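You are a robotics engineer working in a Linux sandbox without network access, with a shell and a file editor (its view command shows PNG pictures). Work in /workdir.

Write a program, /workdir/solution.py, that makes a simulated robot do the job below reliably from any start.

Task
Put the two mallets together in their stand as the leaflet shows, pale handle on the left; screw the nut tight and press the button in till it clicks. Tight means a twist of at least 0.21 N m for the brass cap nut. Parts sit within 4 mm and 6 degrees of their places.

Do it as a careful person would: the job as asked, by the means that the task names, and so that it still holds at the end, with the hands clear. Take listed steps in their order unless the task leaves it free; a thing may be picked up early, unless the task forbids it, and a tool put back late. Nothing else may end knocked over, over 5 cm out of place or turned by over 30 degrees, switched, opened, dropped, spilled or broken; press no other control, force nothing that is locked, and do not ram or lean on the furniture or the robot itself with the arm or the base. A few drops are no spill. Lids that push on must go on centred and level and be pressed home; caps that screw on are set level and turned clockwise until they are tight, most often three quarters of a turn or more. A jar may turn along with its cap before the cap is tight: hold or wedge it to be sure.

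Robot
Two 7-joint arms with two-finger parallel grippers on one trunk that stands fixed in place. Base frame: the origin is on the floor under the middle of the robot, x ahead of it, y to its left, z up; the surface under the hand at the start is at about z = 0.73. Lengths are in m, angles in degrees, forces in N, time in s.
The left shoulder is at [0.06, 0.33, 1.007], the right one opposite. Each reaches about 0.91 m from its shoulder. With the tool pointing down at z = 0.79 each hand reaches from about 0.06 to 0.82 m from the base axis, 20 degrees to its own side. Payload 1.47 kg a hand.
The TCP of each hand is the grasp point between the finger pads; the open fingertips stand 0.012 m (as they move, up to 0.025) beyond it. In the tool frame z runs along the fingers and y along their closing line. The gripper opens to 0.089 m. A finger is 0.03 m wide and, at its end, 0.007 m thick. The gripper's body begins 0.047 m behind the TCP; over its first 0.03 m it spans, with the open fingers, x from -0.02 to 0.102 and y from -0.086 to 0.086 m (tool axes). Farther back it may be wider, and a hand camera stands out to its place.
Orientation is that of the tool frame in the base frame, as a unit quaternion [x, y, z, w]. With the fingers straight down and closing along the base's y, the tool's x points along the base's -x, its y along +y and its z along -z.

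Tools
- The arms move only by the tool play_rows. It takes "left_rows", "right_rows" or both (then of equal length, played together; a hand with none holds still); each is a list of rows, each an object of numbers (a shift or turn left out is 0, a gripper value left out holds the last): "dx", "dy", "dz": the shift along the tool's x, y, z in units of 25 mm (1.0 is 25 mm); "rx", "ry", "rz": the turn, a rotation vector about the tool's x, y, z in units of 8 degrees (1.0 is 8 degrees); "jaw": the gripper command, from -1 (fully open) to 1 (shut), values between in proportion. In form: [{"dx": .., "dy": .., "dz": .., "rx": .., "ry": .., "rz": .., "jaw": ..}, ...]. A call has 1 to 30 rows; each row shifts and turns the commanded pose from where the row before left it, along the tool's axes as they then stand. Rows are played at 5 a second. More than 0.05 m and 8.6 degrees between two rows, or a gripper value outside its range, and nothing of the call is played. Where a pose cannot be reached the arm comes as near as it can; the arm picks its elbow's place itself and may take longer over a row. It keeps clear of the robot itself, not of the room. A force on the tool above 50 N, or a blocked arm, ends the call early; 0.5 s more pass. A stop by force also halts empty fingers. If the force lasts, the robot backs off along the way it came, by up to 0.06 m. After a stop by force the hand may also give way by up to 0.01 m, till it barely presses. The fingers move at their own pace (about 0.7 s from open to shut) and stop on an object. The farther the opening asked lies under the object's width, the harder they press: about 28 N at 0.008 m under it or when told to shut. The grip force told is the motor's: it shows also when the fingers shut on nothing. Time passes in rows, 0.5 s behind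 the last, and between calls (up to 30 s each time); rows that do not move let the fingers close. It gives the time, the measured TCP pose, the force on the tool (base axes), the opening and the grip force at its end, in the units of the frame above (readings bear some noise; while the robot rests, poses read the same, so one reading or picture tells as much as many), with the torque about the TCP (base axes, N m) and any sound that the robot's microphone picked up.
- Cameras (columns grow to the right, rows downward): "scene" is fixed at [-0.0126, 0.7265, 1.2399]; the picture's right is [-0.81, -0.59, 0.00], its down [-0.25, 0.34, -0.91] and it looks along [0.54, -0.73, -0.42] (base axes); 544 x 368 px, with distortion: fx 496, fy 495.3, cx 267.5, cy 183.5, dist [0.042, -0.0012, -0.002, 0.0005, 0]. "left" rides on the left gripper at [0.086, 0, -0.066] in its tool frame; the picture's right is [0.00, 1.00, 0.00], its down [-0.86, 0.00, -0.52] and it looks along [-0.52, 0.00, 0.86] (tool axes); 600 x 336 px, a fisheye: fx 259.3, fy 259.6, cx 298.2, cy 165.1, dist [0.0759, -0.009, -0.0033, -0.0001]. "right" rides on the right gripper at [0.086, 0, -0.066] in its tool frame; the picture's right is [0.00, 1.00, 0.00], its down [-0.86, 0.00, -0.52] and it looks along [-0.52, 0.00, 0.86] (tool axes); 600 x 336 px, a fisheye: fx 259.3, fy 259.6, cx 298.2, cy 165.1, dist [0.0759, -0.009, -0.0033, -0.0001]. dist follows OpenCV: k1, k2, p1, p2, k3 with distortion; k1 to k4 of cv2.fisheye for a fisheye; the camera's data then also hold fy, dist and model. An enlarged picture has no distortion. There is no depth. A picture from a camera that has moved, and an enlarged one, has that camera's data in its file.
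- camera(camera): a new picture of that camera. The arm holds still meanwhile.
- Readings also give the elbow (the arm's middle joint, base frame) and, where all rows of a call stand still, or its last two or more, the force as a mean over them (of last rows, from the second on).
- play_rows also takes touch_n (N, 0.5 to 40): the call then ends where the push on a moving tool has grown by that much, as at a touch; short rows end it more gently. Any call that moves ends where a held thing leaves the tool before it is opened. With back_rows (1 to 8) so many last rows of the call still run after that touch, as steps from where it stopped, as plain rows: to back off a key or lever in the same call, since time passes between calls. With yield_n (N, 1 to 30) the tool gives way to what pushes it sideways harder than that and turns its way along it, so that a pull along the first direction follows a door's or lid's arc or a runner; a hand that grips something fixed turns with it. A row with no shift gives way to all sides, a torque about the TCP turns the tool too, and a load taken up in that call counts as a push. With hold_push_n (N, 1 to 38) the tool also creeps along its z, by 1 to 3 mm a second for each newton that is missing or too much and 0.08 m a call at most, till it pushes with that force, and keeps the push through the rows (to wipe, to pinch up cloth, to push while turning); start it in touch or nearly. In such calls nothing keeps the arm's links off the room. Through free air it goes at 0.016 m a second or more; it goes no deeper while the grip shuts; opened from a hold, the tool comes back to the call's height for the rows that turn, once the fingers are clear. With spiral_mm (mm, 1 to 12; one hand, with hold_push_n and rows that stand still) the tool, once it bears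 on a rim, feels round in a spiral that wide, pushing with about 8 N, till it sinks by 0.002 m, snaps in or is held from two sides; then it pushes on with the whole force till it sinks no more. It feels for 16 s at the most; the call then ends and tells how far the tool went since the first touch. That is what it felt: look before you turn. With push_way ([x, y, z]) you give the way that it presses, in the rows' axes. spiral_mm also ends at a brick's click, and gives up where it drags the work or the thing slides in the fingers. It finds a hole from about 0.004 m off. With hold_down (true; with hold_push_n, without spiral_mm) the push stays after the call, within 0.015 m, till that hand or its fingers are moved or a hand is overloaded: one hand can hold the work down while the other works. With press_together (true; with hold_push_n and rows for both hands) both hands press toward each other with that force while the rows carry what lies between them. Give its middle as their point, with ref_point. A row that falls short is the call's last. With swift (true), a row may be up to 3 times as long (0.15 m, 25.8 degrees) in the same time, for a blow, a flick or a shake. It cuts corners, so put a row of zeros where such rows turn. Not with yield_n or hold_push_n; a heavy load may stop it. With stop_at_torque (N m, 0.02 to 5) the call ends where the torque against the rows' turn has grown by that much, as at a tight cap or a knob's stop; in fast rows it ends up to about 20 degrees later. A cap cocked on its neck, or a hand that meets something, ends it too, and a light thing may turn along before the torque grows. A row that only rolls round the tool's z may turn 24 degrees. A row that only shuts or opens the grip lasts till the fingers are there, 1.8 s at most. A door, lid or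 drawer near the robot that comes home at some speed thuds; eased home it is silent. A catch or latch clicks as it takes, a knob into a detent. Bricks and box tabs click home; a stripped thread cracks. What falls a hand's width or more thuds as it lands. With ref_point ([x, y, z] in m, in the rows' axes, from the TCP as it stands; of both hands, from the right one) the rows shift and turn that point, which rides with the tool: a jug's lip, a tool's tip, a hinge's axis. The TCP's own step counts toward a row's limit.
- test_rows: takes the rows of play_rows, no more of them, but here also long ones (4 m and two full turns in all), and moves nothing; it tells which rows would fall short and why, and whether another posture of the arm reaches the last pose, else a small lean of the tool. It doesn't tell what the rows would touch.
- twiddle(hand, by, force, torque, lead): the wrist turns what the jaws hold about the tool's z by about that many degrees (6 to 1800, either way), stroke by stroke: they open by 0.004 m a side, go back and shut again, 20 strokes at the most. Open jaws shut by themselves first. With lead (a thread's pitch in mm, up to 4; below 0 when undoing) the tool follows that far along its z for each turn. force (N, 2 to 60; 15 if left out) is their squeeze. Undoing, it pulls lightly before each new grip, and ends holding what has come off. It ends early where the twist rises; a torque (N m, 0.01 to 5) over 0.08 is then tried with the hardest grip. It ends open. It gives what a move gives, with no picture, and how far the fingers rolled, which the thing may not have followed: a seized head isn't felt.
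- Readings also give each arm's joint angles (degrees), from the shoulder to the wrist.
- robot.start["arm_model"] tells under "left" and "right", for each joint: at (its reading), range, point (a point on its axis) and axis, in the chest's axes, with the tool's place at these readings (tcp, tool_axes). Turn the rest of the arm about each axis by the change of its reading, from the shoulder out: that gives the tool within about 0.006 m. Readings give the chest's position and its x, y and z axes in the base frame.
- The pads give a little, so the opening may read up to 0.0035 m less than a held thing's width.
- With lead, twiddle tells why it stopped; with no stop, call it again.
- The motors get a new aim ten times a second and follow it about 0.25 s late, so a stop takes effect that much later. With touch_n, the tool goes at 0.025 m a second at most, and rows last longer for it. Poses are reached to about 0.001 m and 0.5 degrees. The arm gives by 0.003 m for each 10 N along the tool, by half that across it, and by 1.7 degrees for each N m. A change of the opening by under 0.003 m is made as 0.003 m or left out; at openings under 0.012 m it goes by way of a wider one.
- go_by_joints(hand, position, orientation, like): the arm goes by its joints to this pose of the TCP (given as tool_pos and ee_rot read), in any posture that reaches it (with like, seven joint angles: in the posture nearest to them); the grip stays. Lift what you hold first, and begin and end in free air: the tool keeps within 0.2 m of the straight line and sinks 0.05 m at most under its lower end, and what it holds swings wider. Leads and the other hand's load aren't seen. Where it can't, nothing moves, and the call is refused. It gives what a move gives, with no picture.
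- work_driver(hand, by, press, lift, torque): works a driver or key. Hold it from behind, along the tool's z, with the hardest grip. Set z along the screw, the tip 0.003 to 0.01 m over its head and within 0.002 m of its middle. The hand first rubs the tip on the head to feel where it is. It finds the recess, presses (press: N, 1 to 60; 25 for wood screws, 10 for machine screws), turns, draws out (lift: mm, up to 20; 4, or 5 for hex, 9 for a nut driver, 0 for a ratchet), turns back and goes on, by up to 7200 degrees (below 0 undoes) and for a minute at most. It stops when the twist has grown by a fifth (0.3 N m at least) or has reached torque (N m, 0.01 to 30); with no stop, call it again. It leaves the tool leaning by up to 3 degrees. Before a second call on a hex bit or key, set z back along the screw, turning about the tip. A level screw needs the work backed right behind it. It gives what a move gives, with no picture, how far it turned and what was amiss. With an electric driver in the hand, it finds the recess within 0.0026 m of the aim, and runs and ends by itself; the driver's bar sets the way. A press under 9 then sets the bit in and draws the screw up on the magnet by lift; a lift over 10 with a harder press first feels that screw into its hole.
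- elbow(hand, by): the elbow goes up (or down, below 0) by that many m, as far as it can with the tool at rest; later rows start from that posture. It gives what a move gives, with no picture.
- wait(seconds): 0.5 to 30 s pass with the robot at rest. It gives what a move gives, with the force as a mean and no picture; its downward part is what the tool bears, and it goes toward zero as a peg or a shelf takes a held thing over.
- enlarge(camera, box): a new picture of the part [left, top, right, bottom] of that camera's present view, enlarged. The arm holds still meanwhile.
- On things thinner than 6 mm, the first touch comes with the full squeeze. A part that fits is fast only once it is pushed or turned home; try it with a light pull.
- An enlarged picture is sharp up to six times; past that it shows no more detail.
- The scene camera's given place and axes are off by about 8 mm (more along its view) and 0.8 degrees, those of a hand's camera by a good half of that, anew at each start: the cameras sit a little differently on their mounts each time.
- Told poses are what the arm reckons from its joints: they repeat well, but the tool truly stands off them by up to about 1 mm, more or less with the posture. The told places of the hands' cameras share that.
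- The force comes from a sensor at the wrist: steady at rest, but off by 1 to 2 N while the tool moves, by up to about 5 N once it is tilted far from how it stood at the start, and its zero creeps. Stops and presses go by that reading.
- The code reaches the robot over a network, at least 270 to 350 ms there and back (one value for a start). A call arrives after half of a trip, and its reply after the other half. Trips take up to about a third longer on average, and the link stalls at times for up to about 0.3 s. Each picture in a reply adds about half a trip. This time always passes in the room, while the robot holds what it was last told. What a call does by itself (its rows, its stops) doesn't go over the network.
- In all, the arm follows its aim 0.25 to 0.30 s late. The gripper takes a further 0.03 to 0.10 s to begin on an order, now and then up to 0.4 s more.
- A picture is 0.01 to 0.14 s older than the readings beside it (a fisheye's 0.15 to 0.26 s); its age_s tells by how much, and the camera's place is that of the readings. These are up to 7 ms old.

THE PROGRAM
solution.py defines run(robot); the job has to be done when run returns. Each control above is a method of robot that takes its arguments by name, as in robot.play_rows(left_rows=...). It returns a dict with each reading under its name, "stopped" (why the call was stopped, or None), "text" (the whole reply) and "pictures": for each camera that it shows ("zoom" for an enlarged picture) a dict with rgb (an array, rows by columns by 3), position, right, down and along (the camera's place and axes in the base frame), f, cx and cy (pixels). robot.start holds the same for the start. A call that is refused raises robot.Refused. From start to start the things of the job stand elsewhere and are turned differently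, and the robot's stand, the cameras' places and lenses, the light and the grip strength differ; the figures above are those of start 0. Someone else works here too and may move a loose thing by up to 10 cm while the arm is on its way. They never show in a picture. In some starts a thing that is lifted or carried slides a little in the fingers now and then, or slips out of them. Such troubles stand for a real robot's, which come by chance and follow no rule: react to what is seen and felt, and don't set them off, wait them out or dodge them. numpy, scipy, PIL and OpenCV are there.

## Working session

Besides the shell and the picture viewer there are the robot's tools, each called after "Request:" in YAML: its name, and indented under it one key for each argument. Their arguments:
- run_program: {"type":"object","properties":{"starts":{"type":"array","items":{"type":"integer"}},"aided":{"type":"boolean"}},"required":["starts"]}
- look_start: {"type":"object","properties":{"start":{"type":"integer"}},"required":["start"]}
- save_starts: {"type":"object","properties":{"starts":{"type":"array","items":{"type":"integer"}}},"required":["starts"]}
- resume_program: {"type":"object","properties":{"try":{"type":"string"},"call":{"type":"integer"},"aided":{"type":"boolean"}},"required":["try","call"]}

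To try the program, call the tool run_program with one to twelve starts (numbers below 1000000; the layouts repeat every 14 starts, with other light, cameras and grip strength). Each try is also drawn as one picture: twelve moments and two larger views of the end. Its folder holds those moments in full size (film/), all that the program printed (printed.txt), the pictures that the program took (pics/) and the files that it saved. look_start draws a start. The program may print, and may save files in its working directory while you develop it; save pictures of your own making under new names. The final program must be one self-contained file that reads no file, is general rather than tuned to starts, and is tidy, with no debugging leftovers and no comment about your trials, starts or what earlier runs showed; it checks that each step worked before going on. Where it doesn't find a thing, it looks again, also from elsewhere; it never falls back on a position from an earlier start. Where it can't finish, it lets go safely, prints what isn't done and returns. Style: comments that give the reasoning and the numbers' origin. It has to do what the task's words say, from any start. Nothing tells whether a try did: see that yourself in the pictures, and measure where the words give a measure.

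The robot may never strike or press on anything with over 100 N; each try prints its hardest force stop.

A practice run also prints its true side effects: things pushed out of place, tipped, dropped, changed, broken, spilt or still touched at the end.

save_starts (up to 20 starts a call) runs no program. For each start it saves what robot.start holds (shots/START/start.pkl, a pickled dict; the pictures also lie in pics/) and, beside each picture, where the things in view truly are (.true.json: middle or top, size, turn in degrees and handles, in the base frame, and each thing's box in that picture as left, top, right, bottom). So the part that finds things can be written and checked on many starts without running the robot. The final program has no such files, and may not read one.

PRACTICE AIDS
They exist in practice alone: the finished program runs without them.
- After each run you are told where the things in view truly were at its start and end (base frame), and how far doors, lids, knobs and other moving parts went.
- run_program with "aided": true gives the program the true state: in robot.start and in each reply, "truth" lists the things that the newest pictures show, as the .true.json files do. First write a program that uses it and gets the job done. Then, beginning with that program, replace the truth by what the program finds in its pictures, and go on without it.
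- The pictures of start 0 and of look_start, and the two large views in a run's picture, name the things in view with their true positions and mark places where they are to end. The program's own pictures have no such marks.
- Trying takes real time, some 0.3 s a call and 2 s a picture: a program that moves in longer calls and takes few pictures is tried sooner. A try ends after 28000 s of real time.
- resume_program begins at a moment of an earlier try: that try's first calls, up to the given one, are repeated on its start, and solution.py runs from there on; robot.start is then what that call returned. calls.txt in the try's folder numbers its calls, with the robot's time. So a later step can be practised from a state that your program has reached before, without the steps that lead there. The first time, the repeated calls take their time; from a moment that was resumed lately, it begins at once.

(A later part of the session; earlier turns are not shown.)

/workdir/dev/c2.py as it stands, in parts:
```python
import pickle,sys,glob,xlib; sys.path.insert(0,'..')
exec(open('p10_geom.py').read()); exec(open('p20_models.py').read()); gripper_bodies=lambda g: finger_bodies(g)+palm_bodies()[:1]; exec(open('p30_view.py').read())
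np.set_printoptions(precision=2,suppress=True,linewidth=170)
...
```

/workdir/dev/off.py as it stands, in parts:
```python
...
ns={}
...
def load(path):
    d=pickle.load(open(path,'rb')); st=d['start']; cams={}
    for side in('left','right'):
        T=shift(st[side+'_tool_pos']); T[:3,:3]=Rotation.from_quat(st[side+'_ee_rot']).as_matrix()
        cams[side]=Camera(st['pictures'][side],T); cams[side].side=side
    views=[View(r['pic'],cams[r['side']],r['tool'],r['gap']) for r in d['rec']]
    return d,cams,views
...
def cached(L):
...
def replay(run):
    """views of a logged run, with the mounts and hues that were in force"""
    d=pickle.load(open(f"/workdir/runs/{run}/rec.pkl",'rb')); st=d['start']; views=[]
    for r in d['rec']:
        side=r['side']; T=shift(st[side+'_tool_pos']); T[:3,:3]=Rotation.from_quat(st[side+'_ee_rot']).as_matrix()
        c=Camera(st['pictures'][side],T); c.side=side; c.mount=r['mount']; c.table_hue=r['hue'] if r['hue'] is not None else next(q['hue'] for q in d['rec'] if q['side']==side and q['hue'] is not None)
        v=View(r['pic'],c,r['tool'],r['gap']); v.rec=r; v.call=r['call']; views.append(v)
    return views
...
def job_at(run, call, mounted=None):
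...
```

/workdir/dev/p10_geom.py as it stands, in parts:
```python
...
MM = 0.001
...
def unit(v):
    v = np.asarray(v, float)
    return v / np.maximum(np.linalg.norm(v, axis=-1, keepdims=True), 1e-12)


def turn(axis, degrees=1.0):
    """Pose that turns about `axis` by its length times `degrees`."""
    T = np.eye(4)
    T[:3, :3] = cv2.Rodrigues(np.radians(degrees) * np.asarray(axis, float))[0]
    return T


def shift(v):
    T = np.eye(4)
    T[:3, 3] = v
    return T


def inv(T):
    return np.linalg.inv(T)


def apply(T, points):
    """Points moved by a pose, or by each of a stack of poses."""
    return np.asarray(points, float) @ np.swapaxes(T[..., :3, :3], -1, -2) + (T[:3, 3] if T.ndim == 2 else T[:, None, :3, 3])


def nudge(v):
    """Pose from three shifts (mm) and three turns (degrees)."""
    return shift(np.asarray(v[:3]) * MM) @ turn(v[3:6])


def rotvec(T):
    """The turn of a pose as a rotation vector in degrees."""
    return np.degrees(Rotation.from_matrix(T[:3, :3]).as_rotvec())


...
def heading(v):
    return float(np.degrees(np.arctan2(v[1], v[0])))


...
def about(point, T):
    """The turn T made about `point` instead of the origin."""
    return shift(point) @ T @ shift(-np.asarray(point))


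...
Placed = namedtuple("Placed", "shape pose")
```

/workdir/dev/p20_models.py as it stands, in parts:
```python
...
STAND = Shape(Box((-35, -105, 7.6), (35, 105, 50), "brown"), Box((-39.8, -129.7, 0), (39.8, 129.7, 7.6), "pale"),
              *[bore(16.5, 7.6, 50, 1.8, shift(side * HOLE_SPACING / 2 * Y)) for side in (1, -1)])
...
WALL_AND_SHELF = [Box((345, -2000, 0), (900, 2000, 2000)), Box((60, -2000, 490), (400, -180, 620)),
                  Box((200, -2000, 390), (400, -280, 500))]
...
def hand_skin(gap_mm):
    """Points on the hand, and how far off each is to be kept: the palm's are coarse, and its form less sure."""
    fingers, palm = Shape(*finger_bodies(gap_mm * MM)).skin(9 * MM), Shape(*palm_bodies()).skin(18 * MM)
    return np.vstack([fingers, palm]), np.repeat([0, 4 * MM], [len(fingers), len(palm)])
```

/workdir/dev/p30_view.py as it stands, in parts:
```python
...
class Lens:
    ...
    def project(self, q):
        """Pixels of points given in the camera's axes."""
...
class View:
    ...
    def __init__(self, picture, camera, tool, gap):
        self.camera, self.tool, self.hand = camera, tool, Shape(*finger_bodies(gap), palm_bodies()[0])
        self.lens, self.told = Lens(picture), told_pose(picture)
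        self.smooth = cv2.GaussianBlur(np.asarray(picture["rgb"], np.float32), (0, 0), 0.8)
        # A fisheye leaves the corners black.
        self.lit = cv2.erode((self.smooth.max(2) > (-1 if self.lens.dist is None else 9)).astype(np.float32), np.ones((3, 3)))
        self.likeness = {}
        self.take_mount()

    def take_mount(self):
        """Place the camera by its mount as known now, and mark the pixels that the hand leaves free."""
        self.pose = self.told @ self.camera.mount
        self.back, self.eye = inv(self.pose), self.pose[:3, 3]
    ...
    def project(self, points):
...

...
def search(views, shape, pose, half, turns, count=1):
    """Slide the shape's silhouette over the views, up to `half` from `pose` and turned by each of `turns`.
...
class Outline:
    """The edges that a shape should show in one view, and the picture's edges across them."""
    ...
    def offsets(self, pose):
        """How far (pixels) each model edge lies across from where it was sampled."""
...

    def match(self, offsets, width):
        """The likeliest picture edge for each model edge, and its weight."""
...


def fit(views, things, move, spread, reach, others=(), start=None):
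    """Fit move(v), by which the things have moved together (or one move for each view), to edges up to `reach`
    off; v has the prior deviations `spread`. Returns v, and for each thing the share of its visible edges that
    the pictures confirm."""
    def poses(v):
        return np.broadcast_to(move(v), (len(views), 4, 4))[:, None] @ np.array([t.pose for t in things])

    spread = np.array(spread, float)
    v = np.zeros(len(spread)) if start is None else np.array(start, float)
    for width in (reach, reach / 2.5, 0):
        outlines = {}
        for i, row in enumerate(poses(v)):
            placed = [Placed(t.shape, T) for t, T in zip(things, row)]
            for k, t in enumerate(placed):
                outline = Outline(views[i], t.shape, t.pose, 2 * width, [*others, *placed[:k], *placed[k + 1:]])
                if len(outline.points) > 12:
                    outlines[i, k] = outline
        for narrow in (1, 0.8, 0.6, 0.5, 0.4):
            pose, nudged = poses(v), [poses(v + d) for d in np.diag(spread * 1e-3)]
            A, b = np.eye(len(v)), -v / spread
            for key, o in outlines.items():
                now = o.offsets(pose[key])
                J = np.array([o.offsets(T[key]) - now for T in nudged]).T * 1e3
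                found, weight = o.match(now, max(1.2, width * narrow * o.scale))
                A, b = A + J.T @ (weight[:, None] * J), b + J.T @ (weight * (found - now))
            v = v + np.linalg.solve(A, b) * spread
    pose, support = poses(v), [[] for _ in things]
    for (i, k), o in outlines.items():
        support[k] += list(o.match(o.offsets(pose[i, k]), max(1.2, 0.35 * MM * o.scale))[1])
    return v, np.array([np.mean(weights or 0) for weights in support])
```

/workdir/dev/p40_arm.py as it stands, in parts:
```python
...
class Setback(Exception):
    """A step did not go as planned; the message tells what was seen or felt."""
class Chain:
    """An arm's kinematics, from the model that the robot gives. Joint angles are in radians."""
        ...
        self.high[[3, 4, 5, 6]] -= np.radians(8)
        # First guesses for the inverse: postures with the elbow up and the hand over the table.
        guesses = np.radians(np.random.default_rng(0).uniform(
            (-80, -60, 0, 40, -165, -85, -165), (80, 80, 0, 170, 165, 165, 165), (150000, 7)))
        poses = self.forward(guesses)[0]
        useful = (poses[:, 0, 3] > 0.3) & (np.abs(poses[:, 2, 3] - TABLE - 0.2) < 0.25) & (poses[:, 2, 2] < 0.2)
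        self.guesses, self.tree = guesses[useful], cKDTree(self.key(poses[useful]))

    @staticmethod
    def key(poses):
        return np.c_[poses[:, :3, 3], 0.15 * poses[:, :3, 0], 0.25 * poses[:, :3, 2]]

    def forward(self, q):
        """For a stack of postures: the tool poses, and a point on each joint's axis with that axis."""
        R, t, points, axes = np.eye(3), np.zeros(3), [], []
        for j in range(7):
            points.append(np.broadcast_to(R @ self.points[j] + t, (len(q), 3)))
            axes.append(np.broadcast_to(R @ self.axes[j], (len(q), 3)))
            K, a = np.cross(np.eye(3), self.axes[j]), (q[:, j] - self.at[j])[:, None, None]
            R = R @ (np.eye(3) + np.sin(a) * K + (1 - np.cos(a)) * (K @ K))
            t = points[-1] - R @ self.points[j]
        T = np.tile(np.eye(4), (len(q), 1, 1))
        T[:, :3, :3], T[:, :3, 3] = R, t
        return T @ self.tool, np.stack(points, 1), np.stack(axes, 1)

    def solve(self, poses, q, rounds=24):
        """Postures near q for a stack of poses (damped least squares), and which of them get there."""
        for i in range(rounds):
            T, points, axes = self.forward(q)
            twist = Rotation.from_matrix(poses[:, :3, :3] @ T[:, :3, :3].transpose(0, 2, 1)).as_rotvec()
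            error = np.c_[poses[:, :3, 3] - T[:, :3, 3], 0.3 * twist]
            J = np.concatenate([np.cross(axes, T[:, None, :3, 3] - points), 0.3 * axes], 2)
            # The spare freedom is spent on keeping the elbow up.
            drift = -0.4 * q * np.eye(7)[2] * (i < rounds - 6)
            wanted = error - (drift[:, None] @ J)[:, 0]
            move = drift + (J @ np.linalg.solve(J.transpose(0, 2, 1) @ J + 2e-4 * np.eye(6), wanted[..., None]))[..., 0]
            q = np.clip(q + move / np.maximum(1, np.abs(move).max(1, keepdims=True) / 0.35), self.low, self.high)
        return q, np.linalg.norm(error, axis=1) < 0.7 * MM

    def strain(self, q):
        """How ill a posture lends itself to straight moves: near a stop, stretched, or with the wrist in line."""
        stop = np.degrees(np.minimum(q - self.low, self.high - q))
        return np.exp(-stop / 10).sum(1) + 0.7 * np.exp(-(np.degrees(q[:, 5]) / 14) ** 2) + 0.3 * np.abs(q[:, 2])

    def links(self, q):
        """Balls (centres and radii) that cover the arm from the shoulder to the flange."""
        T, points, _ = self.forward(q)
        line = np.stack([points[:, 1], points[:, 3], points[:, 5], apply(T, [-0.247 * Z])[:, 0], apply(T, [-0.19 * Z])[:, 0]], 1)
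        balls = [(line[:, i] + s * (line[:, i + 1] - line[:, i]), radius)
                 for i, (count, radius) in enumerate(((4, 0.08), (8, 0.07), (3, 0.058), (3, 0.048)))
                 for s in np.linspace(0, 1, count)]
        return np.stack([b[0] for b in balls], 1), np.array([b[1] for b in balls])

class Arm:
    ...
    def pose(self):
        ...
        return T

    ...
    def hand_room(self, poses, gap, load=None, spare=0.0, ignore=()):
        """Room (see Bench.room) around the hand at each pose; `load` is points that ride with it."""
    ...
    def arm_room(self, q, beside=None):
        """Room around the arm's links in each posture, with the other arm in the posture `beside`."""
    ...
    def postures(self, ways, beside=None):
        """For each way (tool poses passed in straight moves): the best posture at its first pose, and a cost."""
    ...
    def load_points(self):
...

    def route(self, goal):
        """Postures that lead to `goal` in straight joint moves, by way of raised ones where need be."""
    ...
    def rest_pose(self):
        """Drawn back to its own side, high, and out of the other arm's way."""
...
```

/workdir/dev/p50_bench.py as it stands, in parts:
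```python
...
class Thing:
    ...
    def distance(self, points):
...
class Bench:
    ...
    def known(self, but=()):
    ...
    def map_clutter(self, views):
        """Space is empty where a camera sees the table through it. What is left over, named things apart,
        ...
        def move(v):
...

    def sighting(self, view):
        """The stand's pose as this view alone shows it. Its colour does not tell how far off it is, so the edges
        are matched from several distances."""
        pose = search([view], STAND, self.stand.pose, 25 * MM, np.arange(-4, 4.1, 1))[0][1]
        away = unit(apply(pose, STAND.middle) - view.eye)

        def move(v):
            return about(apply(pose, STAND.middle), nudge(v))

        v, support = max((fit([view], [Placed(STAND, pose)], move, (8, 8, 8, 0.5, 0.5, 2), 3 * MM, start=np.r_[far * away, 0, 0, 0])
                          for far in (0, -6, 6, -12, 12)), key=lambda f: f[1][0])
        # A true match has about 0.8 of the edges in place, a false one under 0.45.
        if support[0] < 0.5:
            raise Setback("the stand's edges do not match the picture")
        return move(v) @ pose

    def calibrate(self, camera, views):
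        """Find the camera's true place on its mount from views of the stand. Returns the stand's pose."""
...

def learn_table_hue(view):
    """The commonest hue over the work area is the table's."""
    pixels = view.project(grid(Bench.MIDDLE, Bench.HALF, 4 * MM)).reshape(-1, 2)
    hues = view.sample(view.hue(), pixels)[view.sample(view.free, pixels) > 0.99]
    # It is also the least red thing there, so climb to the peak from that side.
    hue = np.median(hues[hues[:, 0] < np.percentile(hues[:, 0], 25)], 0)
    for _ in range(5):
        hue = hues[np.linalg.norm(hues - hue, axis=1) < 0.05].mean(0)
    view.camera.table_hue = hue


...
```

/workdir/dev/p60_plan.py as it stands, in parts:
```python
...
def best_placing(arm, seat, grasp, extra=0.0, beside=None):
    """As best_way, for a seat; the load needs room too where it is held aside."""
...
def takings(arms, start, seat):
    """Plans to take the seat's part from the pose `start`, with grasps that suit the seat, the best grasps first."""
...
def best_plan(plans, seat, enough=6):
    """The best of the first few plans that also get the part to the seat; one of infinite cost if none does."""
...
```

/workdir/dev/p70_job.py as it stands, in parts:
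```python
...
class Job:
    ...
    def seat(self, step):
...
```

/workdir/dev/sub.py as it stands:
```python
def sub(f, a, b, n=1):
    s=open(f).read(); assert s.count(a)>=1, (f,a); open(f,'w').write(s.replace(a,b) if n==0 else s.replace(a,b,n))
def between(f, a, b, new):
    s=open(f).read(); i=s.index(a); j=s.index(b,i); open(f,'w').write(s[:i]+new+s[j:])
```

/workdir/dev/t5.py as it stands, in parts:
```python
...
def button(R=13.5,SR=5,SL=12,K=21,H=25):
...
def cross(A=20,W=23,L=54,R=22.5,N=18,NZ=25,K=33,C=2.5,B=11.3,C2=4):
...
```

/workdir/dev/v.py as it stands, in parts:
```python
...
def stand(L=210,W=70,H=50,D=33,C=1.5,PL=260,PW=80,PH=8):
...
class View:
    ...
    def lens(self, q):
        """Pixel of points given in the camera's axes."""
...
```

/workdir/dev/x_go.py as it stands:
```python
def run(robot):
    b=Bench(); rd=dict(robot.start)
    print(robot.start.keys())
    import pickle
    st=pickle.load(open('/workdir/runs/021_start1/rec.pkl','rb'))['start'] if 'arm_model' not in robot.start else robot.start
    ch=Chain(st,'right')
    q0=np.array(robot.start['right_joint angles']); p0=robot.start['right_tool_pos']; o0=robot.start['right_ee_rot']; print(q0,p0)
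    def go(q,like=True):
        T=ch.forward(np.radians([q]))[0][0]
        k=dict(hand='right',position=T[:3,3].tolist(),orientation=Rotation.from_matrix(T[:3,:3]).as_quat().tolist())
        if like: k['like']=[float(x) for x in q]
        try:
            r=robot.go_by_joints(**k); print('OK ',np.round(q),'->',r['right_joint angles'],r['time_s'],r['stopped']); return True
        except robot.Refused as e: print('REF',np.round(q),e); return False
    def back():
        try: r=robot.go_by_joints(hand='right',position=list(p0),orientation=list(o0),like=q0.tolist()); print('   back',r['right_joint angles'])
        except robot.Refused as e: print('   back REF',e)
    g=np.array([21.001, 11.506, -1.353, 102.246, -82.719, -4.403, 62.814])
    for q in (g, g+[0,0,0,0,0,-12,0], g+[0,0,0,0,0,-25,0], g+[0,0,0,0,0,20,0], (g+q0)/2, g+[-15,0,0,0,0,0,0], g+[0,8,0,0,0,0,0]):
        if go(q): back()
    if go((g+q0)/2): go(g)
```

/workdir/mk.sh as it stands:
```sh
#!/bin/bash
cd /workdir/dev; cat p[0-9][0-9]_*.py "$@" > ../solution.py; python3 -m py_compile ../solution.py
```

```bash
cd /workdir/dev; python3 - <<'EOF'
from sub import *
s=open('x_go.py').read()
i=s.index('    g=np.array')
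s=s[:i]+'''    def leg(a,b):
        if go(np.array(a)):
            print('      from there'); go(np.array(b))
    H=[0,-20,0,140,0,50,0]
    go(np.array([0,10,0,125,-100,-50,44])); go(np.array([0,-20,0,130,-90,-50,44]))
    for q5 in (-90,-75,-60,-45,-105):
        leg([0,-20,0,130,q5,-35,44],[0,-20,0,130,q5,35,44])
        print('  return'); go(np.array([0,-20,0,130,q5,-35,44]))
    for q6 in (-12,-8,-4,0):
        go(np.array([0,-20,0,130,-90,-35,44])); go(np.array([5,-20,0,130,-90,q6,50]))
'''
s=s.replace("print('OK ',np.round(q),","print('OK ',np.round(q),np.round(T[:3,3],2),").replace("print('REF',np.round(q),e)","print('REF',np.round(q),np.round(T[:3,3],2))").replace("print(robot.start.keys())","")
open('x_go.py','w').write(s)
EOF
cd /workdir; ./mk.sh x_go.py
```

```text
(no output)
```

Request:
resume_program:
  try: "021_start1"
  call: 280

```text
start 1: the program ran to its end; ended at 653 s after 25 calls; force stops 0; side effects: mallet ferrule is still touched; picture: runs/023_start1/film.png
truly, at the start (base frame, m): pale studded handle middle [0.589, 0.324, 0.758], turned -55.0 degrees; brass ferrule middle [0.516, -0.127, 0.757], turned -85.0 degrees; dark tapered head middle [0.444, 0.007, 0.767], turned -95.0 degrees; brown bored handle middle [0.534, 0.37, 0.758], turned -55.0 degrees; brass ferrule middle [0.52, -0.177, 0.757], turned -85.0 degrees; pale cross head middle [0.695, -0.049, 0.753], turned -75.0 degrees; brass cap nut middle [0.524, -0.224, 0.758], turned -85.0 degrees; dark wooden button middle [0.748, -0.169, 0.742], turned -90.0 degrees; fittings block middle [0.522, -0.199, 0.74], turned -85.0 degrees; handle cradle middle [0.537, 0.33, 0.741], turned -55.0 degrees
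truly, at the end (base frame, m): pale studded handle middle [0.625, 0.13, 0.847], turned 165.0 degrees; brass ferrule middle [0.516, -0.127, 0.757], turned -85.0 degrees; dark tapered head middle [0.444, 0.007, 0.767], turned -95.0 degrees; brown bored handle middle [0.625, 0.01, 0.828], turned -48.0 degrees; brass ferrule middle [0.6, -0.214, 1.156], turned -131.0 degrees; pale cross head middle [0.695, -0.049, 0.753], turned -75.0 degrees; brass cap nut middle [0.524, -0.224, 0.758], turned -85.0 degrees; dark wooden button middle [0.748, -0.169, 0.742], turned -90.0 degrees; long pale square blank middle [0.8, -0.37, 1.288], turned -88.0 degrees; handle cradle middle [0.537, 0.33, 0.741], turned -55.0 degrees; fittings block middle [0.522, -0.199, 0.74], turned -85.0 degrees
0.3, -35.4, 44.6] 617.6 None
      from there
REF [  0 -20   0 130 -90  35  44] [ 0.59 -0.41  1.17]
  return
OK  [  0 -20   0 130 -90 -35  44] [ 0.51 -0.13  1.2 ] -> [-1.4, -19.8, 1.2, 129.6, -90.3, -35.5, 44.6] 619.1 None
OK  [  0 -20   0 130 -75 -35  44] [ 0.52 -0.13  1.25] -> [-0.2, -19.8, 0.2, 129.9, -74.8, -35.0, 44.1] 620.5 None
      from there
REF [  0 -20   0 130 -75  35  44] [ 0.58 -0.41  1.15]
  return
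OK  [  0 -20   0 130 -75 -35  44] [ 0.52 -0.13  1.25] -> [-0.2, -19.9, 0.2, 130.0, -74.6, -35.0, 43.8] 622.0 None
OK  [  0 -20   0 130 -60 -35  44] [ 0.54 -0.15  1.3 ] -> [-0.3, -19.9, 0.3, 129.6, -60.5, -34.7, 44.6] 623.6 None
      from there
OK  [  0 -20   0 130 -60  35  44] [ 0.57 -0.4   1.13] -> [-1.7, -20.0, 1.4, 130.1, -59.9, 34.5, 44.0] 626.7 None
  return
OK  [  0 -20   0 130 -60 -35  44] [ 0.54 -0.15  1.3 ] -> [2.0, -19.9, -1.5, 129.9, -59.8, -34.6, 43.5] 629.6 None
OK  [  0 -20   0 130 -45 -35  44] [ 0.56 -0.19  1.34] -> [0.1, -19.9, 0.1, 129.9, -44.3, -34.8, 43.7] 631.0 None
      from there
OK  [  0 -20   0 130 -45  35  44] [ 0.57 -0.39  1.12] -> [-1.5, -20.0, 1.3, 130.0, -44.0, 34.6, 43.2] 633.5 None
  return
OK  [  0 -20   0 130 -45 -35  44] [ 0.56 -0.19  1.34] -> [1.2, -20.1, -0.7, 130.2, -44.1, -34.6, 43.0] 636.0 None
OK  [   0  -20    0  130 -105  -35   44] [ 0.49 -0.13  1.15] -> [-0.7, -19.8, 0.5, 129.7, -105.0, -35.4, 44.0] 638.4 None
      from there
REF [   0  -20    0  130 -105   35   44] [ 0.6  -0.41  1.19]
  return
OK  [   0  -20    0  130 -105  -35   44] [ 0.49 -0.13  1.15] -> [-0.7, -19.8, 0.6, 129.7, -104.9, -35.4, 44.0] 639.8 None
OK  [  0 -20   0 130 -90 -35  44] [ 0.51 -0.13  1.2 ] -> [1.6, -19.9, -1.4, 129.9, -90.2, -34.6, 43.8] 641.4 None
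OK  [  5 -20   0 130 -90 -12  50] [ 0.56 -0.16  1.18] -> [3.4, -20.0, 1.5, 129.6, -91.1, -12.2, 51.4] 642.9 None
OK  [  0 -20   0 130 -90 -35  44] [ 0.51 -0.13  1.2 ] -> [0.7, -19.9, -0.5, 129.5, -90.8, -34.8, 44.9] 644.5 None
OK  [  5 -20   0 130 -90  -8  50] [ 0.57 -0.18  1.18] -> [4.2, -20.0, 0.6, 130.3, -88.2, -8.3, 48.4] 646.1 None
OK  [  0 -20   0 130 -90 -35  44] [ 0.51 -0.13  1.2 ] -> [0.5, -20.1, -0.3, 130.3, -89.3, -34.8, 43.1] 647.7 None
OK  [  5 -20   0 130 -90  -4  50] [ 0.57 -0.19  1.17] -> [4.8, -19.9, 0.1, 129.9, -90.1, -4.2, 50.1] 649.4 None
OK  [  0 -20   0 130 -90 -35  44] [ 0.51 -0.13  1.2 ] -> [0.2, -19.9, -0.1, 129.6, -90.7, -35.0, 44.7] 651.1 None
OK  [  5 -20   0 130 -90   0  50] [ 0.58 -0.21  1.17] -> [4.3, -19.9, 0.5, 129.9, -89.8, -0.3, 50.1] 652.9 None
```

```bash
cd /workdir/dev; cat > t25.py <<'EOF'
from off import *
st=pickle.load(open('/workdir/runs/021_start1/rec.pkl','rb'))['start']; ch=Chain(st,'right')
print(ch.points,ch.axes,np.degrees(ch.low),np.degrees(ch.high))
def sig(a,b):
    q=np.radians(np.linspace(a,b,60)); T,p,ax=ch.forward(q)
    J=np.concatenate([np.cross(ax,T[:,None,:3,3]-p),0.3*ax],2); s=np.linalg.svd(J,compute_uv=False)[:,-1]
    return np.round([s.min(),s[0],s[-1]],3)
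q0=np.array([-7,34,-3,113,-114,-52,44.]); g=np.array([21,11.5,-1.4,102,-82.7,-4.4,62.8])
e=lambda i,v: np.eye(7)[i]*v
for t,a,b in [('REF',q0,g),('OK',q0,g+e(5,-12)),('OK',q0,g+e(5,-25)),('REF',q0,g+e(5,20)),('REF',q0,g+e(0,-15)),('OK',q0,g+e(1,8)),('REF',g+e(1,8),q0),('OK',g+e(1,8),(g+q0)/2),('REF',(g+q0)/2,g)]+[(t,[0,-20,0,130,q5,-35,44],[0,-20,0,130,q5,35,44]) for t,q5 in (('REF',-90),('REF',-75),('OK',-60),('OK',-45),('REF',-105))]+[('OK',[0,-20,0,130,-90,-35,44],[5,-20,0,130,-90,q6,50]) for q6 in (-12,-8,-4,0)]:
    print(t,sig(a,b))
for q2 in (-20,-5,0,5,20,40):
    print(q2,[sig([0,q2,0,120,q5,-35,44],[0,q2,0,120,q5,35,44])[0] for q5 in (0,-30,-45,-60,-75,-90)])
EOF
python3 t25.py
```

```text
[[ 0.06   -0.3298  1.0072]
 [ 0.06   -0.3298  1.0072]
 [ 0.0029 -0.4299  1.2766]
 [ 0.042  -0.4006  1.2957]
 [ 0.3124 -0.1795  1.3315]
 [ 0.3124 -0.1795  1.3315]
 [ 0.3696 -0.1294  1.2345]] [[ 0.      0.      1.    ]
 [-0.8685  0.4958  0.    ]
 [-0.1951 -0.3418  0.9193]
 [-0.6379  0.7562  0.1457]
 [ 0.7477  0.6534 -0.118 ]
 [-0.6581  0.753   0.0002]
 [-0.0002  0.0002 -1.    ]] [-175. -116. -175.   38. -167.  -87. -167.] [175. 118. 175. 173. 167. 170. 167.]
REF [0.001 0.083 0.016]
OK [0.007 0.083 0.007]
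OK [0.031 0.083 0.031]
REF [0.003 0.083 0.054]
REF [0.001 0.083 0.016]
OK [0.001 0.083 0.017]
REF [0.001 0.017 0.083]
OK [0.001 0.017 0.031]
REF [0.001 0.031 0.016]
REF [0.    0.045 0.09 ]
REF [0.01  0.044 0.093]
OK [0.019 0.046 0.096]
OK [0.027 0.049 0.101]
REF [0.01  0.048 0.089]
OK [0.001 0.045 0.001]
OK [0.    0.045 0.007]
OK [0.    0.045 0.014]
OK [0.    0.045 0.022]
-20 [np.float64(0.04), np.float64(0.034), np.float64(0.028), np.float64(0.019), np.float64(0.01), np.float64(0.001)]
-5 [np.float64(0.01), np.float64(0.009), np.float64(0.007), np.float64(0.005), np.float64(0.003), np.float64(0.001)]
0 [np.float64(0.001), np.float64(0.0), np.float64(0.001), np.float64(0.0), np.float64(0.001), np.float64(0.001)]
5 [np.float64(0.01), np.float64(0.009), np.float64(0.007), np.float64(0.005), np.float64(0.002), np.float64(0.001)]
20 [np.float64(0.04), np.float64(0.033), np.float64(0.025), np.float64(0.017), np.float64(0.009), np.float64(0.001)]
40 [np.float64(0.076), np.float64(0.06), np.float64(0.045), np.float64(0.03), np.float64(0.015), np.float64(0.001)]
```

```bash
cd /workdir/dev; grep -n "^\[47[0-9] \|^\[44[23] " ../runs/021_start1/log.txt | cut -c1-150 | head -30; cat > t26.py <<'EOF'
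from off import *
job,b,V=job_at('021_start1',471); b.map_clutter([v for v in V if 452<=v.call<=465])
step=job.steps[-1]; seat=job.seat(step); plan=best_plan(takings(job.arms,b.button.pose,seat),seat); arm=plan.arm
print(plan.cost,arm.side,np.degrees(plan.posture),plan.way[0][:3,3])
def setq(a,q):
    T=a.chain.forward(q[None])[0][0]; a.readings[a.side+'_joint angles']=np.degrees(q); a.readings[a.side+'_tool_pos']=T[:3,3]; a.readings[a.side+'_ee_rot']=Rotation.from_matrix(T[:3,:3]).as_quat()
setq(arm,plan.posture); setq(arm.other,arm.other.postures([[arm.other.rest_pose()]])[0][0]); arm.readings['right_finger_gap']=0.027
arm.load,arm.load_pose=b.button,inv(plan.grasp); b.button.pose=None
c,i,q=best_placing(arm,seat,plan.grasp,0,arm.other.q); print(c,np.degrees(q)); print(arm.route(q))
def why(q):
    P=arm.chain.forward(q)[0]; pts,r=hand_skin(27); pts=apply(P,pts)
    at=pts-b.stand.pose[:3,3]
    print(np.round(P[:,:3,3],2).tolist()); print('arm',np.round(arm.arm_room(q,arm.other.q),2),'hand',np.round(arm.hand_room(P,0.027,arm.load_points(),0.025),2))
    for box in WALL_AND_SHELF: print(np.round((box.distance(apply(box.back,at))-r).min(1)*1000))
    for t in b.known(): 
        d=(t.distance(pts)-r).min(1)
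        if d.min()<0.03: print(t.name,np.round(d*1000))
lifts = np.radians([(0, -up, 0, bend, 0, 0, 0) for up in (0, 8, 18, 32) for bend in (0, 15)])
why(arm.q+lifts); why(q+lifts)
EOF
python3 t26.py
```

```text
796:[442 1111s cpu253]    enlarge right {'box': [214, 147, 393, 326]}
797:[442 1111s cpu255]    STACK brown handle True mark 1.47 (c0.91 e0.60) [-0.6  0.1 -0.4  0.2 -0.2 -0.1] [0.4 0.  0.6] [] lean [-0.16 -0.11]  truth-e
798:[442 1111s cpu255] > do button
799:[442 1111s cpu255] > prepare button
800:[442 1111s cpu257] < prepare plan(2.01 right tilt 0 at [ 0.  -0.  34.7])
801:[442 1111s cpu257] > take button plan(2.01 right tilt 0 at [ 0.  -0.  34.7])
802:[442 1111s cpu257] > reach_for button plan(2.01 right tilt 0 at [ 0.  -0.  34.7])
803:[443 1116s cpu257]    play_rows right {'right_rows': 1} [ 0.6246 -0.0016  0.9722] F [0.3, -0.4, 0.5] M [0.01, 0.02, 0.02] gap 0.0415 0.0   
804:[443 1116s cpu261] < SETBACK reach_for the right arm finds no free way
805:[443 1116s cpu261] > attempt
806:[443 1116s cpu261] > free_hands
807:[443 1116s cpu261] > withdraw left
808:[443 1116s cpu261] > withdraw right
809:[443 1116s cpu261] > inspect
861:[470 1180s cpu275]    go_by_joints right {} [ 0.7475 -0.1687  0.825 ] F [-0.2, 0.1, -0.3] M [-0.01, -0.05, -0.01] gap 0.0411 0.1   
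862:[471 1180s cpu275]    enlarge right {'box': [254, 118, 354, 218]}
863:[471 1180s cpu275]    EXAMINE button mark 1.30 (c0.61 e0.69) moved [ 0.2  0.1 -0.2]  truth-err [-0.4  0.3  0.5] tilt 0
864:[472 1182s cpu275]    play_rows right {'right_rows': 1} [ 0.7473 -0.1688  0.825 ] F [0.0, 0.3, 0.0] M [-0.03, -0.02, -0.01] gap 0.0411 0.1   
865:[473 1185s cpu275]    play_rows right {'right_rows': 4, 'touch_n': 5} [ 0.7479 -0.1685  0.7642] F [0.1, 0.1, -0.2] M [-0.01, 0.01, 0.0] gap 0.0411
866:[474 1186s cpu275]    play_rows right {'right_rows': 1} [ 0.7475 -0.1683  0.7644] F [-0.2, 0.1, -0.1] M [-0.01, -0.03, 0.0] gap 0.0411 0.0   
867:[475 1188s cpu275]    play_rows right {'right_rows': 1} [ 0.7469 -0.1691  0.7654] F [-0.1, 0.2, -0.1] M [-0.03, -0.01, 0.0] gap 0.0411 0.1   
868:[476 1189s cpu275]    play_rows right {'right_rows': 1} [ 0.7476 -0.1687  0.7651] F [0.0, 0.4, -0.2] M [-0.05, 0.0, -0.01] gap 0.0411 0.0   
869:[476 1189s cpu275] < reach_for [ 0.7475 -0.1688  0.8247]
870:[477 1190s cpu275]    play_rows right {'right_rows': 1} [ 0.7475 -0.1685  0.7643] F [-0.2, 0.3, -0.1] M [-0.03, -0.04, 0.0] gap 0.0275 28.4   
871:[478 1192s cpu275]    play_rows right {'right_rows': 4} [ 0.7474 -0.1687  0.8251] F [0.3, 0.5, -0.7] M [-0.07, 0.03, 0.0] gap 0.0275 28.0   
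872:[478 1192s cpu275] > bring right button
873:[478 1192s cpu275] > present right seat(button [0.6248 0.0101 0.9133])
874:[478 1192s cpu276] < SETBACK present the right arm finds no free way
875:[478 1192s cpu276] > attempt
876:[478 1192s cpu276] > free_hands
2.3591805300451076 right [13.1868 60.328   0.     48.1363 -0.0076 71.5298 -1.8227] [ 0.7473 -0.1688  0.8249]
1.539128903900253 [31.0747 31.2313 -0.039  74.6921 -0.0118 74.035   1.1799]
[[ 0.2302  1.0529  0.      0.8401 -0.0001  1.2484 -0.0318]
 [ 0.2302  0.9133  0.      1.1019 -0.0001  1.2484 -0.0318]
 [ 0.5424  0.2309 -0.0007  1.5654 -0.0002  1.2922  0.0206]
 [ 0.5424  0.5451 -0.0007  1.3036 -0.0002  1.2922  0.0206]]
[[0.75, -0.17, 0.82], [0.66, -0.19, 0.72], [0.77, -0.16, 0.92], [0.69, -0.18, 0.81], [0.77, -0.16, 1.05], [0.72, -0.18, 0.93], [0.74, -0.17, 1.23], [0.72, -0.18, 1.1]]
arm [ 1.    1.   -0.25  1.   -2.22 -0.47  0.63 -0.83] hand [   1.   -131.77    0.5     1.     -1.64    1.     -2.91   -2.01]
[108. 171. 100. 150. 112. 141. 169. 162.]
[206. 303. 102. 215. -24. 100. -62. -35.]
[110. 233.  33. 137.  35.  64.  63.  42.]
[[0.59, -0.01, 0.96], [0.52, -0.05, 0.86], [0.59, -0.01, 1.05], [0.54, -0.04, 0.94], [0.58, -0.02, 1.16], [0.54, -0.04, 1.04], [0.53, -0.05, 1.3], [0.52, -0.05, 1.17]]
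arm [1. 1. 1. 1. 1. 1. 1. 1.] hand [-1.29 -4.06  1.    1.    1.    1.    1.    1.  ]
[268. 320. 277. 317. 305. 327. 374. 365.]
[106. 202.  81. 132.  83. 101. 130. 114.]
[244. 270. 245. 259. 254. 269. 308. 287.]
brown handle [ 24. -10. 110.  68. 217. 119. 366. 250.]
second ferrule [ 66.  21. 155.  87. 261. 156. 409. 292.]
cross head [ 20. -22. 107.  51. 213. 108. 361. 244.]
```

```bash
cd /workdir/dev; cp -r /workdir/dev /tmp/dev_bak2 2>/dev/null; python3 - <<'EOF'
from sub import *
# fit: one move for all views
between('p30_view.py','def fit(views, things','    spread = np.array(spread, float)','''def fit(views, things, move, spread, reach, others=(), start=None):
    """Fit move(v), by which the things have moved together, to edges up to `reach` off; v has the prior
    deviations `spread`. Returns v, and for each thing the share of its visible edges that the pictures confirm."""
    def poses(v):
        return move(v) @ np.array([t.pose for t in things])

''')
s=open('p30_view.py').read(); i=s.index('    for width in (reach, reach / 2.5, 0):')
s=s[:i]+'''    for width in (reach, reach / 2.5, 0):
        placed = [Placed(t.shape, T) for t, T in zip(things, poses(v))]
        outlines = [(k, Outline(view, t.shape, t.pose, 2 * width, [*others, *placed[:k], *placed[k + 1:]]))
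                    for view in views for k, t in enumerate(placed)]
        outlines = [(k, o) for k, o in outlines if len(o.points) > 12]
        for narrow in (1, 0.8, 0.6, 0.5, 0.4):
            pose, nudged = poses(v), [poses(v + d) for d in np.diag(spread * 1e-3)]
            A, b = np.eye(len(v)), -v / spread
            for k, o in outlines:
                now = o.offsets(pose[k])
                J = np.array([o.offsets(T[k]) - now for T in nudged]).T * 1e3
                found, weight = o.match(now, max(1.2, width * narrow * o.scale))
                A, b = A + J.T @ (weight[:, None] * J), b + J.T @ (weight * (found - now))
            v = v + np.linalg.solve(A, b) * spread
    pose, support = poses(v), [[] for _ in things]
    for k, o in outlines:
        support[k] += list(o.match(o.offsets(pose[k]), max(1.2, 0.35 * MM * o.scale))[1])
    return v, np.array([np.mean(weights or 0) for weights in support])
'''
open('p30_view.py','w').write(s)
sub('p30_view.py','''        self.likeness = {}
        self.take_mount()

    def take_mount(self):
        """Place the camera by its mount as known now, and mark the pixels that the hand leaves free."""
''','''        self.likeness = {}
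        self.take_mount()

    def take_mount(self):
        """Place the camera by its mount as known now, and mark the pixels that the hand leaves free."""
''')
EOF
grep -n "take_mount" p*.py; cat > t23.py <<'EOF'
from off import *
import glob
def report(name,vs_l,vs_r,prior):
    out=[]
    for vs in (vs_l,vs_r):
        b=Bench(); b.stand.pose=prior; t=time.time()
        for v in vs: v.camera.mount=np.eye(4); v.take_mount()
        sup=[]; _fit=ns['fit']
        T=b.calibrate(vs[0].camera,vs); m=vs[0].camera.mount
        tr=np.round((T[:2,3]-[.025,.0195])/.05)*.05+[.025,.0195]
        out.append(f"{np.round(m[:3,3]*1000,1)} {np.round(rotvec(m),1)} stand err {np.round((T[:3,3]-np.r_[tr,.73])*1000,1)} yaw {heading(T[:3,0]):.2f} {time.time()-t:.0f}s")
    print(name,*out,sep=' | ',flush=True)
for run in sys.argv[1:]:
    if run.isdigit():
        d,cams,views,b=cached(int(run)); report(run,views[1:5],views[6:10],b.stand.pose@shift([.004,-.003,0]))
    else:
        V=replay(run); first=[i for i,v in enumerate(V) if v.camera.side=='right'][0]
        for v in V[first-4:first]: v.camera=V[first-1].camera
        for v in V[first:first+4]: v.camera=V[first].camera
        report(run,V[first-4:first],V[first:first+4],V[first-1].rec['poses']['stand'])
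EOF
export OMP_NUM_THREADS=1; python3 t23.py 021_start1 021_start12 020_start0 0 1 2 3 4 5 > /tmp/a.txt 2>&1 & OMP_NUM_THREADS=1 python3 t23.py 6 7 8 9 10 11 12 13 > /tmp/b.txt 2>&1; wait; cat /tmp/a.txt /tmp/b.txt
```

```text
p30_view.py:70:        self.take_mount()
p30_view.py:72:    def take_mount(self):
Traceback (most recent call last):
  File "/workdir/dev/t23.py", line 20, in <module>
    report(run,V[first-4:first],V[first:first+4],V[first-1].rec['poses']['stand'])
    ~~~~~~^^^^^^^^^^^^^^^^^^^^^^^^^^^^^^^^^^^^^^^^^^^^^^^^^^^^^^^^^^^^^^^^^^^^^^^^
  File "/workdir/dev/t23.py", line 9, in report
    T=b.calibrate(vs[0].camera,vs); m=vs[0].camera.mount
  File "<string>", line 1093, in calibrate
  File "<string>", line 1087, in sighting
Setback: the stand's edges do not match the picture
6 | [3.1 0.6 9.5] [ 0.2 -0.   0.2] stand err [-0.3  0.   0.5] yaw -0.39 2s | [-0.4 -0.5  1.7] [ 0.   0.2 -0.3] stand err [-0.2  1.1  0.3] yaw 0.10 2s
7 | [6.2 1.8 3.3] [-0.1 -0.5  0.2] stand err [-0.1  0.3  0. ] yaw -0.22 2s | [3.4 2.5 0.7] [ 0.3  0.  -0.4] stand err [ 0.1 -0.6  0.1] yaw 0.26 2s
8 | [-0.1  1.6 -3.5] [-0.2 -0.5  0.2] stand err [-0.6 -0.1  0. ] yaw -0.19 2s | [ 1.7 -3.2  3.3] [-0.1 -0.4  0.6] stand err [ 1.1 -0.4  0.5] yaw -0.08 3s
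9 | [-5.1  1.   1.1] [ 0.2 -0.3  0.3] stand err [ 0.8  0.1 -0.2] yaw -0.17 2s | [3.  1.3 3.7] [ 0.1  0.2 -0.4] stand err [-1.   0.   0.4] yaw 0.25 2s
Traceback (most recent call last):
  File "/workdir/dev/t23.py", line 15, in <module>
    d,cams,views,b=cached(int(run)); report(run,views[1:5],views[6:10],b.stand.pose@shift([.004,-.003,0]))
                   ~~~~~~^^^^^^^^^^
  File "/workdir/dev/off.py", line 29, in cached
    d,cams,views,b=survey(L); pickle.dump(({k:(c.mount,c.table_hue) for k,c in cams.items()},b.stand.pose),open(f,'wb')); return d,cams,views,b
                   ~~~~~~^^^
  File "/workdir/dev/off.py", line 21, in survey
    Ts=[b.calibrate(cams['left'],views[2:5]+views[1:2]),b.calibrate(cams['right'],views[7:10]+views[6:7])]
        ~~~~~~~~~~~^^^^^^^^^^^^^^^^^^^^^^^^^^^^^^^^^^^^
  File "<string>", line 1093, in calibrate
  File "<string>", line 1087, in sighting
Setback: the stand's edges do not match the picture
```

```bash
cd /workdir/dev; cat > t24.py <<'EOF'
from off import *
V=replay('021_start1')
_fit=ns['fit']
def f(*a,**k):
    r=_fit(*a,**k); print('   ',np.round(k['start'][:3],1),np.round(r[0],1),np.round(r[1],2)); return r
ns['fit']=f
b=Bench(); b.stand.pose=V[2].rec['poses']['stand']
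for v in V[1:5]:
    pose = search([v], STAND, b.stand.pose, 25 * MM, np.arange(-4, 4.1, 1))[0]; print(v.call,pose[0],pose[1][:3,3],heading(pose[1][:3,0]))
    try: print(b.sighting(v)[:3,3])
    except Setback as e: print(e)
EOF
python3 t24.py; ls cache
```

```text
5 0.7927201390266418 [0.6226 0.0731 0.7302] -0.2486986675047323
    [ 0.  0. -0.] [-2.5 -2.2  4.9  0.1  0.   0.1] [0.8]
    [-0. -0.  6.] [-2.5 -2.2  4.9  0.1  0.   0.1] [0.8]
    [ 0.  0. -6.] [-2.5 -2.2  4.9  0.1  0.   0.1] [0.8]
    [-0.1 -0.1 12. ] [-2.5 -2.2  4.9  0.1  0.   0.1] [0.8]
    [  0.1   0.1 -12. ] [-2.5 -2.2  4.9  0.1  0.   0.1] [0.8]
[0.6201 0.0709 0.7352]
8 0.78382807970047 [0.6226 0.0731 0.7302] 0.7513013324952676
    [ 0. -0. -0.] [-3.  -0.1  2.5  0.1  0.  -0.9] [0.77]
    [-0.9  2.9  5.2] [-3.  -0.1  2.5  0.1 -0.  -0.9] [0.77]
    [ 0.9 -2.9 -5.2] [-3.  -0.1  2.5  0.1  0.  -0.9] [0.77]
    [-1.7  5.7 10.4] [-3.  -0.1  2.5  0.1 -0.  -0.9] [0.77]
    [  1.7  -5.7 -10.4] [-3.  -0.1  2.5  0.1 -0.  -0.9] [0.77]
[0.6196 0.0731 0.7327]
11 0.8576809167861938 [0.6286 0.0731 0.7302] -0.2486986675047323
    [ 0. -0. -0.] [-1.1  1.5  1.9  0.  -5.8  0.1] [0.52]
    [-1.1  0.4  5.9] [-3.7  1.5  4.   0.1  0.1  0.1] [0.81]
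    [ 1.1 -0.4 -5.9] [-0.8  0.2 -0.  -0.2 -5.7  0. ] [0.52]
    [-2.2  0.7 11.8] [-3.7  1.5  4.   0.1  0.1  0.1] [0.81]
    [  2.2  -0.7 -11.8] [-0.8  0.1 -0.  -0.3 -5.7  0. ] [0.52]
[0.6248 0.0746 0.7342]
13 0.611534595489502 [0.6436 0.0731 0.7302] -0.2486986675047323
    [ 0.  0. -0.] [ 3.1  0.9 -0.5 -0.2  0.7 -0.1] [0.26]
    [-3.8 -1.6  4.3] [-5.6 -5.2  5.4 -0.   0.3 -0.1] [0.25]
    [ 3.8  1.6 -4.3] [ 2.8  1.  -0.  -0.6  0.6 -0.3] [0.26]
    [-7.6 -3.2  8.7] [-6.7 -4.9  5.4  0.   2.   0.7] [0.18]
    [ 7.6  3.2 -8.7] [ 5.3  4.  -4.   0.   1.2  0.1] [0.25]
the stand's edges do not match the picture
0.pkl
1.pkl
11.pkl
12.pkl
13.pkl
2.pkl
3.pkl
4.pkl
5.pkl
6.pkl
7.pkl
8.pkl
9.pkl
b0.pkl
b1.pkl
b11.pkl
b12.pkl
b13.pkl
b2.pkl
b3.pkl
b4.pkl
b5.pkl
b6.pkl
b7.pkl
b8.pkl
b9.pkl
```

```bash
cd /workdir/dev; python3 - <<'EOF'
from sub import *
between('p50_bench.py','    def sighting(self, view):','def learn_table_hue','''    @staticmethod
    def sighting(view, pose):
        """The stand's pose as this view alone shows it, or None. Its edges are matched from `pose` and from where
        its colour lies, and from several distances, which the colour does not tell."""
        middle, away = apply(pose, STAND.middle), unit(apply(pose, STAND.middle) - view.eye)
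        coloured = (search([view], STAND, pose, 25 * MM, [0])[0][1] - pose)[:3, 3] / MM
        v, support = max((fit([view], [Placed(STAND, pose)], lambda v: about(middle, nudge(v)), (8, 8, 8, 0.3, 0.3, 2), 3 * MM,
                              start=np.r_[off + far * away, 0, 0, 0]) for off in (0, coloured) for far in (0, -8, 8)),
                         key=lambda f: f[1][0])
        # A true match has about 0.8 of the edges in place, a false one 0.5 at the most.
        return about(middle, nudge(v)) @ pose if support[0] > 0.6 else None

    def calibrate(self, camera, views):
        """Find the camera's true place on its mount from views of the stand. Returns the stand's pose."""
        stand, marks, seen = self.stand.pose, STAND.hull[::40], {}

        def misfit(v):
            eyes = [view.told @ nudge(v[:6]) @ shift(off * MM) for view, off in zip(seen, v[12:].reshape(-1, 3))]
            pixels = [view.lens.project(apply(inv(eye) @ stand @ nudge(v[6:12]), marks)) - seen[view] for view, eye in zip(seen, eyes)]
            # The mount is off by about 5 mm and 0.5 degrees, the stand stands level on the table,
            # and each told pose is off by some 0.4 mm.
            return np.r_[np.ravel(pixels), v / np.r_[[5] * 3, [0.5] * 3, 10, 10, 0.7, 0.05, 0.05, 3, [0.4] * 3 * len(seen)]]

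        # Each view that matches makes the next guess better, so one that does not gets a second turn.
        v = np.zeros(12)
        for view in views * 2:
            view.take_mount()
            if view not in seen and (pose := self.sighting(view, stand @ nudge(v[6:12]))) is not None:
                seen[view] = view.project(apply(pose, marks))
                v = least_squares(misfit, np.r_[v, 0, 0, 0]).x
                camera.mount = nudge(v[:6])
        if len(seen) < 3:
            raise Setback("the stand's edges do not match the pictures")
        return stand @ nudge(v[6:12])


''')
sub('t23.py','''sup=[]; _fit=ns['fit']''','''sup=[]; _s=Bench.sighting
        b.sighting=lambda *a: (lambda r: (sup.append(int(r is not None)),r)[1])(_s(*a))''')
sub('t23.py','{time.time()-t:.0f}s','{time.time()-t:.0f}s {"".join(map(str,sup))}')
EOF
export OMP_NUM_THREADS=1; python3 t23.py 021_start1 021_start12 020_start0 020_start12 0 1 2 3 4 5 > /tmp/a.txt 2>&1 & OMP_NUM_THREADS=1 python3 t23.py 6 7 8 9 11 12 13 > /tmp/b.txt 2>&1; wait; cat /tmp/a.txt /tmp/b.txt
```

```text
021_start1 | [-0.7 -4.2  4.4] [ 0.   0.  -0.1] stand err [-0.6  0.4 -0.1] yaw -0.10 3s 1111 | [-3.6 -0.9 -2.3] [ 0.4 -0.   0.1] stand err [-0.7 -0.1  0.2] yaw 0.10 3s 1111
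021_start12 | [ 1.2  0.4 -1. ] [-0.  -0.2  0.6] stand err [ 0.9 -1.6 -0.6] yaw -0.23 3s 1111 | [ 1.1 -1.  -0.7] [ 0.1  0.3 -0.6] stand err [ 0.5  0.9 -0.7] yaw 0.01 3s 1111
020_start0 | [-1.2 -2.6 -9. ] [-0.2 -0.   0.7] stand err [ 0.4 -0.4 -0.5] yaw -0.13 2s 1111 | [ 0.2 -2.3 -4.9] [ 0.4  0.1 -0.5] stand err [-1.8  0.6 -0.1] yaw 0.42 2s 1111
020_start12 | [ 1.3  0.2 -1.3] [-0.1 -0.2  0.5] stand err [ 0.6 -1.6 -0.2] yaw -0.17 2s 1111 | [ 0.5 -0.7 -1.4] [ 0.1  0.4 -0.6] stand err [ 0.   0.3 -0.5] yaw 0.01 2s 1111
0 | [-1.  -2.2 -9.4] [-0.1 -0.   0.6] stand err [ 0.1 -0.4  0. ] yaw -0.06 3s 1111 | [ 1.  -3.2 -5.8] [ 0.3  0.  -0.5] stand err [-1.4  0.7  0.7] yaw 0.28 2s 1111
1 | [-0.7 -4.2  4.1] [ 0.  -0.  -0.1] stand err [-0.8  0.3  0.3] yaw -0.09 2s 1111 | [-3.9 -1.  -2.5] [0.4 0.  0.1] stand err [-1.   0.3  0.6] yaw 0.12 3s 1111
2 | [-0.1 -1.6  3.1] [-0.1  0.   0.5] stand err [ 0.1  0.5 -0.1] yaw -0.06 3s 1111 | [-2.1  2.6 -3.1] [-0.3 -0.   0. ] stand err [-0.3  1.1 -0. ] yaw 0.01 3s 1111
3 | [-4.8 -2.2 -2.3] [ 0.6 -0.2  0. ] stand err [-1.1  1.3  0.1] yaw -0.26 3s 1111 | [-1.4  0.8 -0.4] [ 0.3  0.5 -0.1] stand err [ 0.7 -0.7  0.4] yaw 0.07 2s 1111
4 | [-1.6  0.8 10.9] [-0.2 -0.3  0.2] stand err [ 0.  -0.9 -0.5] yaw -0.47 2s 1111 | [-3.9  2.6 -7.9] [ 0.5  0.3 -0. ] stand err [ 0.2  0.4 -0.9] yaw 0.01 2s 1111
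5 | [-0.2  3.2 -3.4] [-0.3  0.1  0. ] stand err [-0.3  0.1 -0.1] yaw -0.56 3s 1111 | [ 1.  -0.5 -2.5] [ 0.1 -0.   0.1] stand err [-0.4 -0.2  0.8] yaw -0.03 3s 1111
6 | [3.1 0.6 9.5] [ 0.2 -0.   0.2] stand err [-0.3  0.   0.5] yaw -0.38 3s 01111 | [-0.4 -0.5  1.7] [ 0.   0.2 -0.3] stand err [-0.2  1.1  0.3] yaw 0.10 3s 1111
7 | [6.1 1.8 3.3] [-0.1 -0.4  0.1] stand err [-0.   0.3 -0. ] yaw -0.15 3s 1111 | [3.4 2.5 0.8] [ 0.3 -0.  -0.4] stand err [ 0.1 -0.6  0.1] yaw 0.24 3s 1111
8 | [-0.2  1.6 -3.5] [-0.2 -0.5  0.2] stand err [-0.5 -0.1  0. ] yaw -0.19 3s 1111 | [ 1.7 -3.2  3.3] [-0.1 -0.4  0.5] stand err [ 1.1 -0.4  0.5] yaw -0.07 3s 1111
9 | [-5.1  0.9  1.1] [ 0.2 -0.3  0.3] stand err [ 0.8  0.1 -0.2] yaw -0.17 3s 1111 | [3.  1.3 3.8] [ 0.1  0.2 -0.4] stand err [-1.   0.   0.4] yaw 0.25 3s 1111
11 | [ 2.4 -3.3 -1.4] [ 0.5  0.2 -0.1] stand err [-0.6 -0.1 -0.3] yaw -0.11 3s 1111 | [-0.3  4.3 -4.6] [-0.1 -0.1  0.5] stand err [-0.3  0.8 -0.3] yaw 0.05 3s 1111
12 | [ 1.2  0.5 -1.1] [-0.1 -0.2  0.5] stand err [ 0.8 -1.6 -0.5] yaw -0.16 3s 1111 | [ 0.4 -1.4 -1.8] [-0.1  0.4 -0.7] stand err [-0.  -0.  -0.1] yaw 0.13 3s 1111
13 | [ 1.8 -2.3 -4.2] [-0.3 -0.   0.7] stand err [ 0.2 -0.6 -0.3] yaw -0.23 3s 1111 | [2.1 2.9 5.7] [ 0.1 -0.2 -0.1] stand err [ 1.5 -0.5  0.4] yaw 0.04 3s 1111
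```

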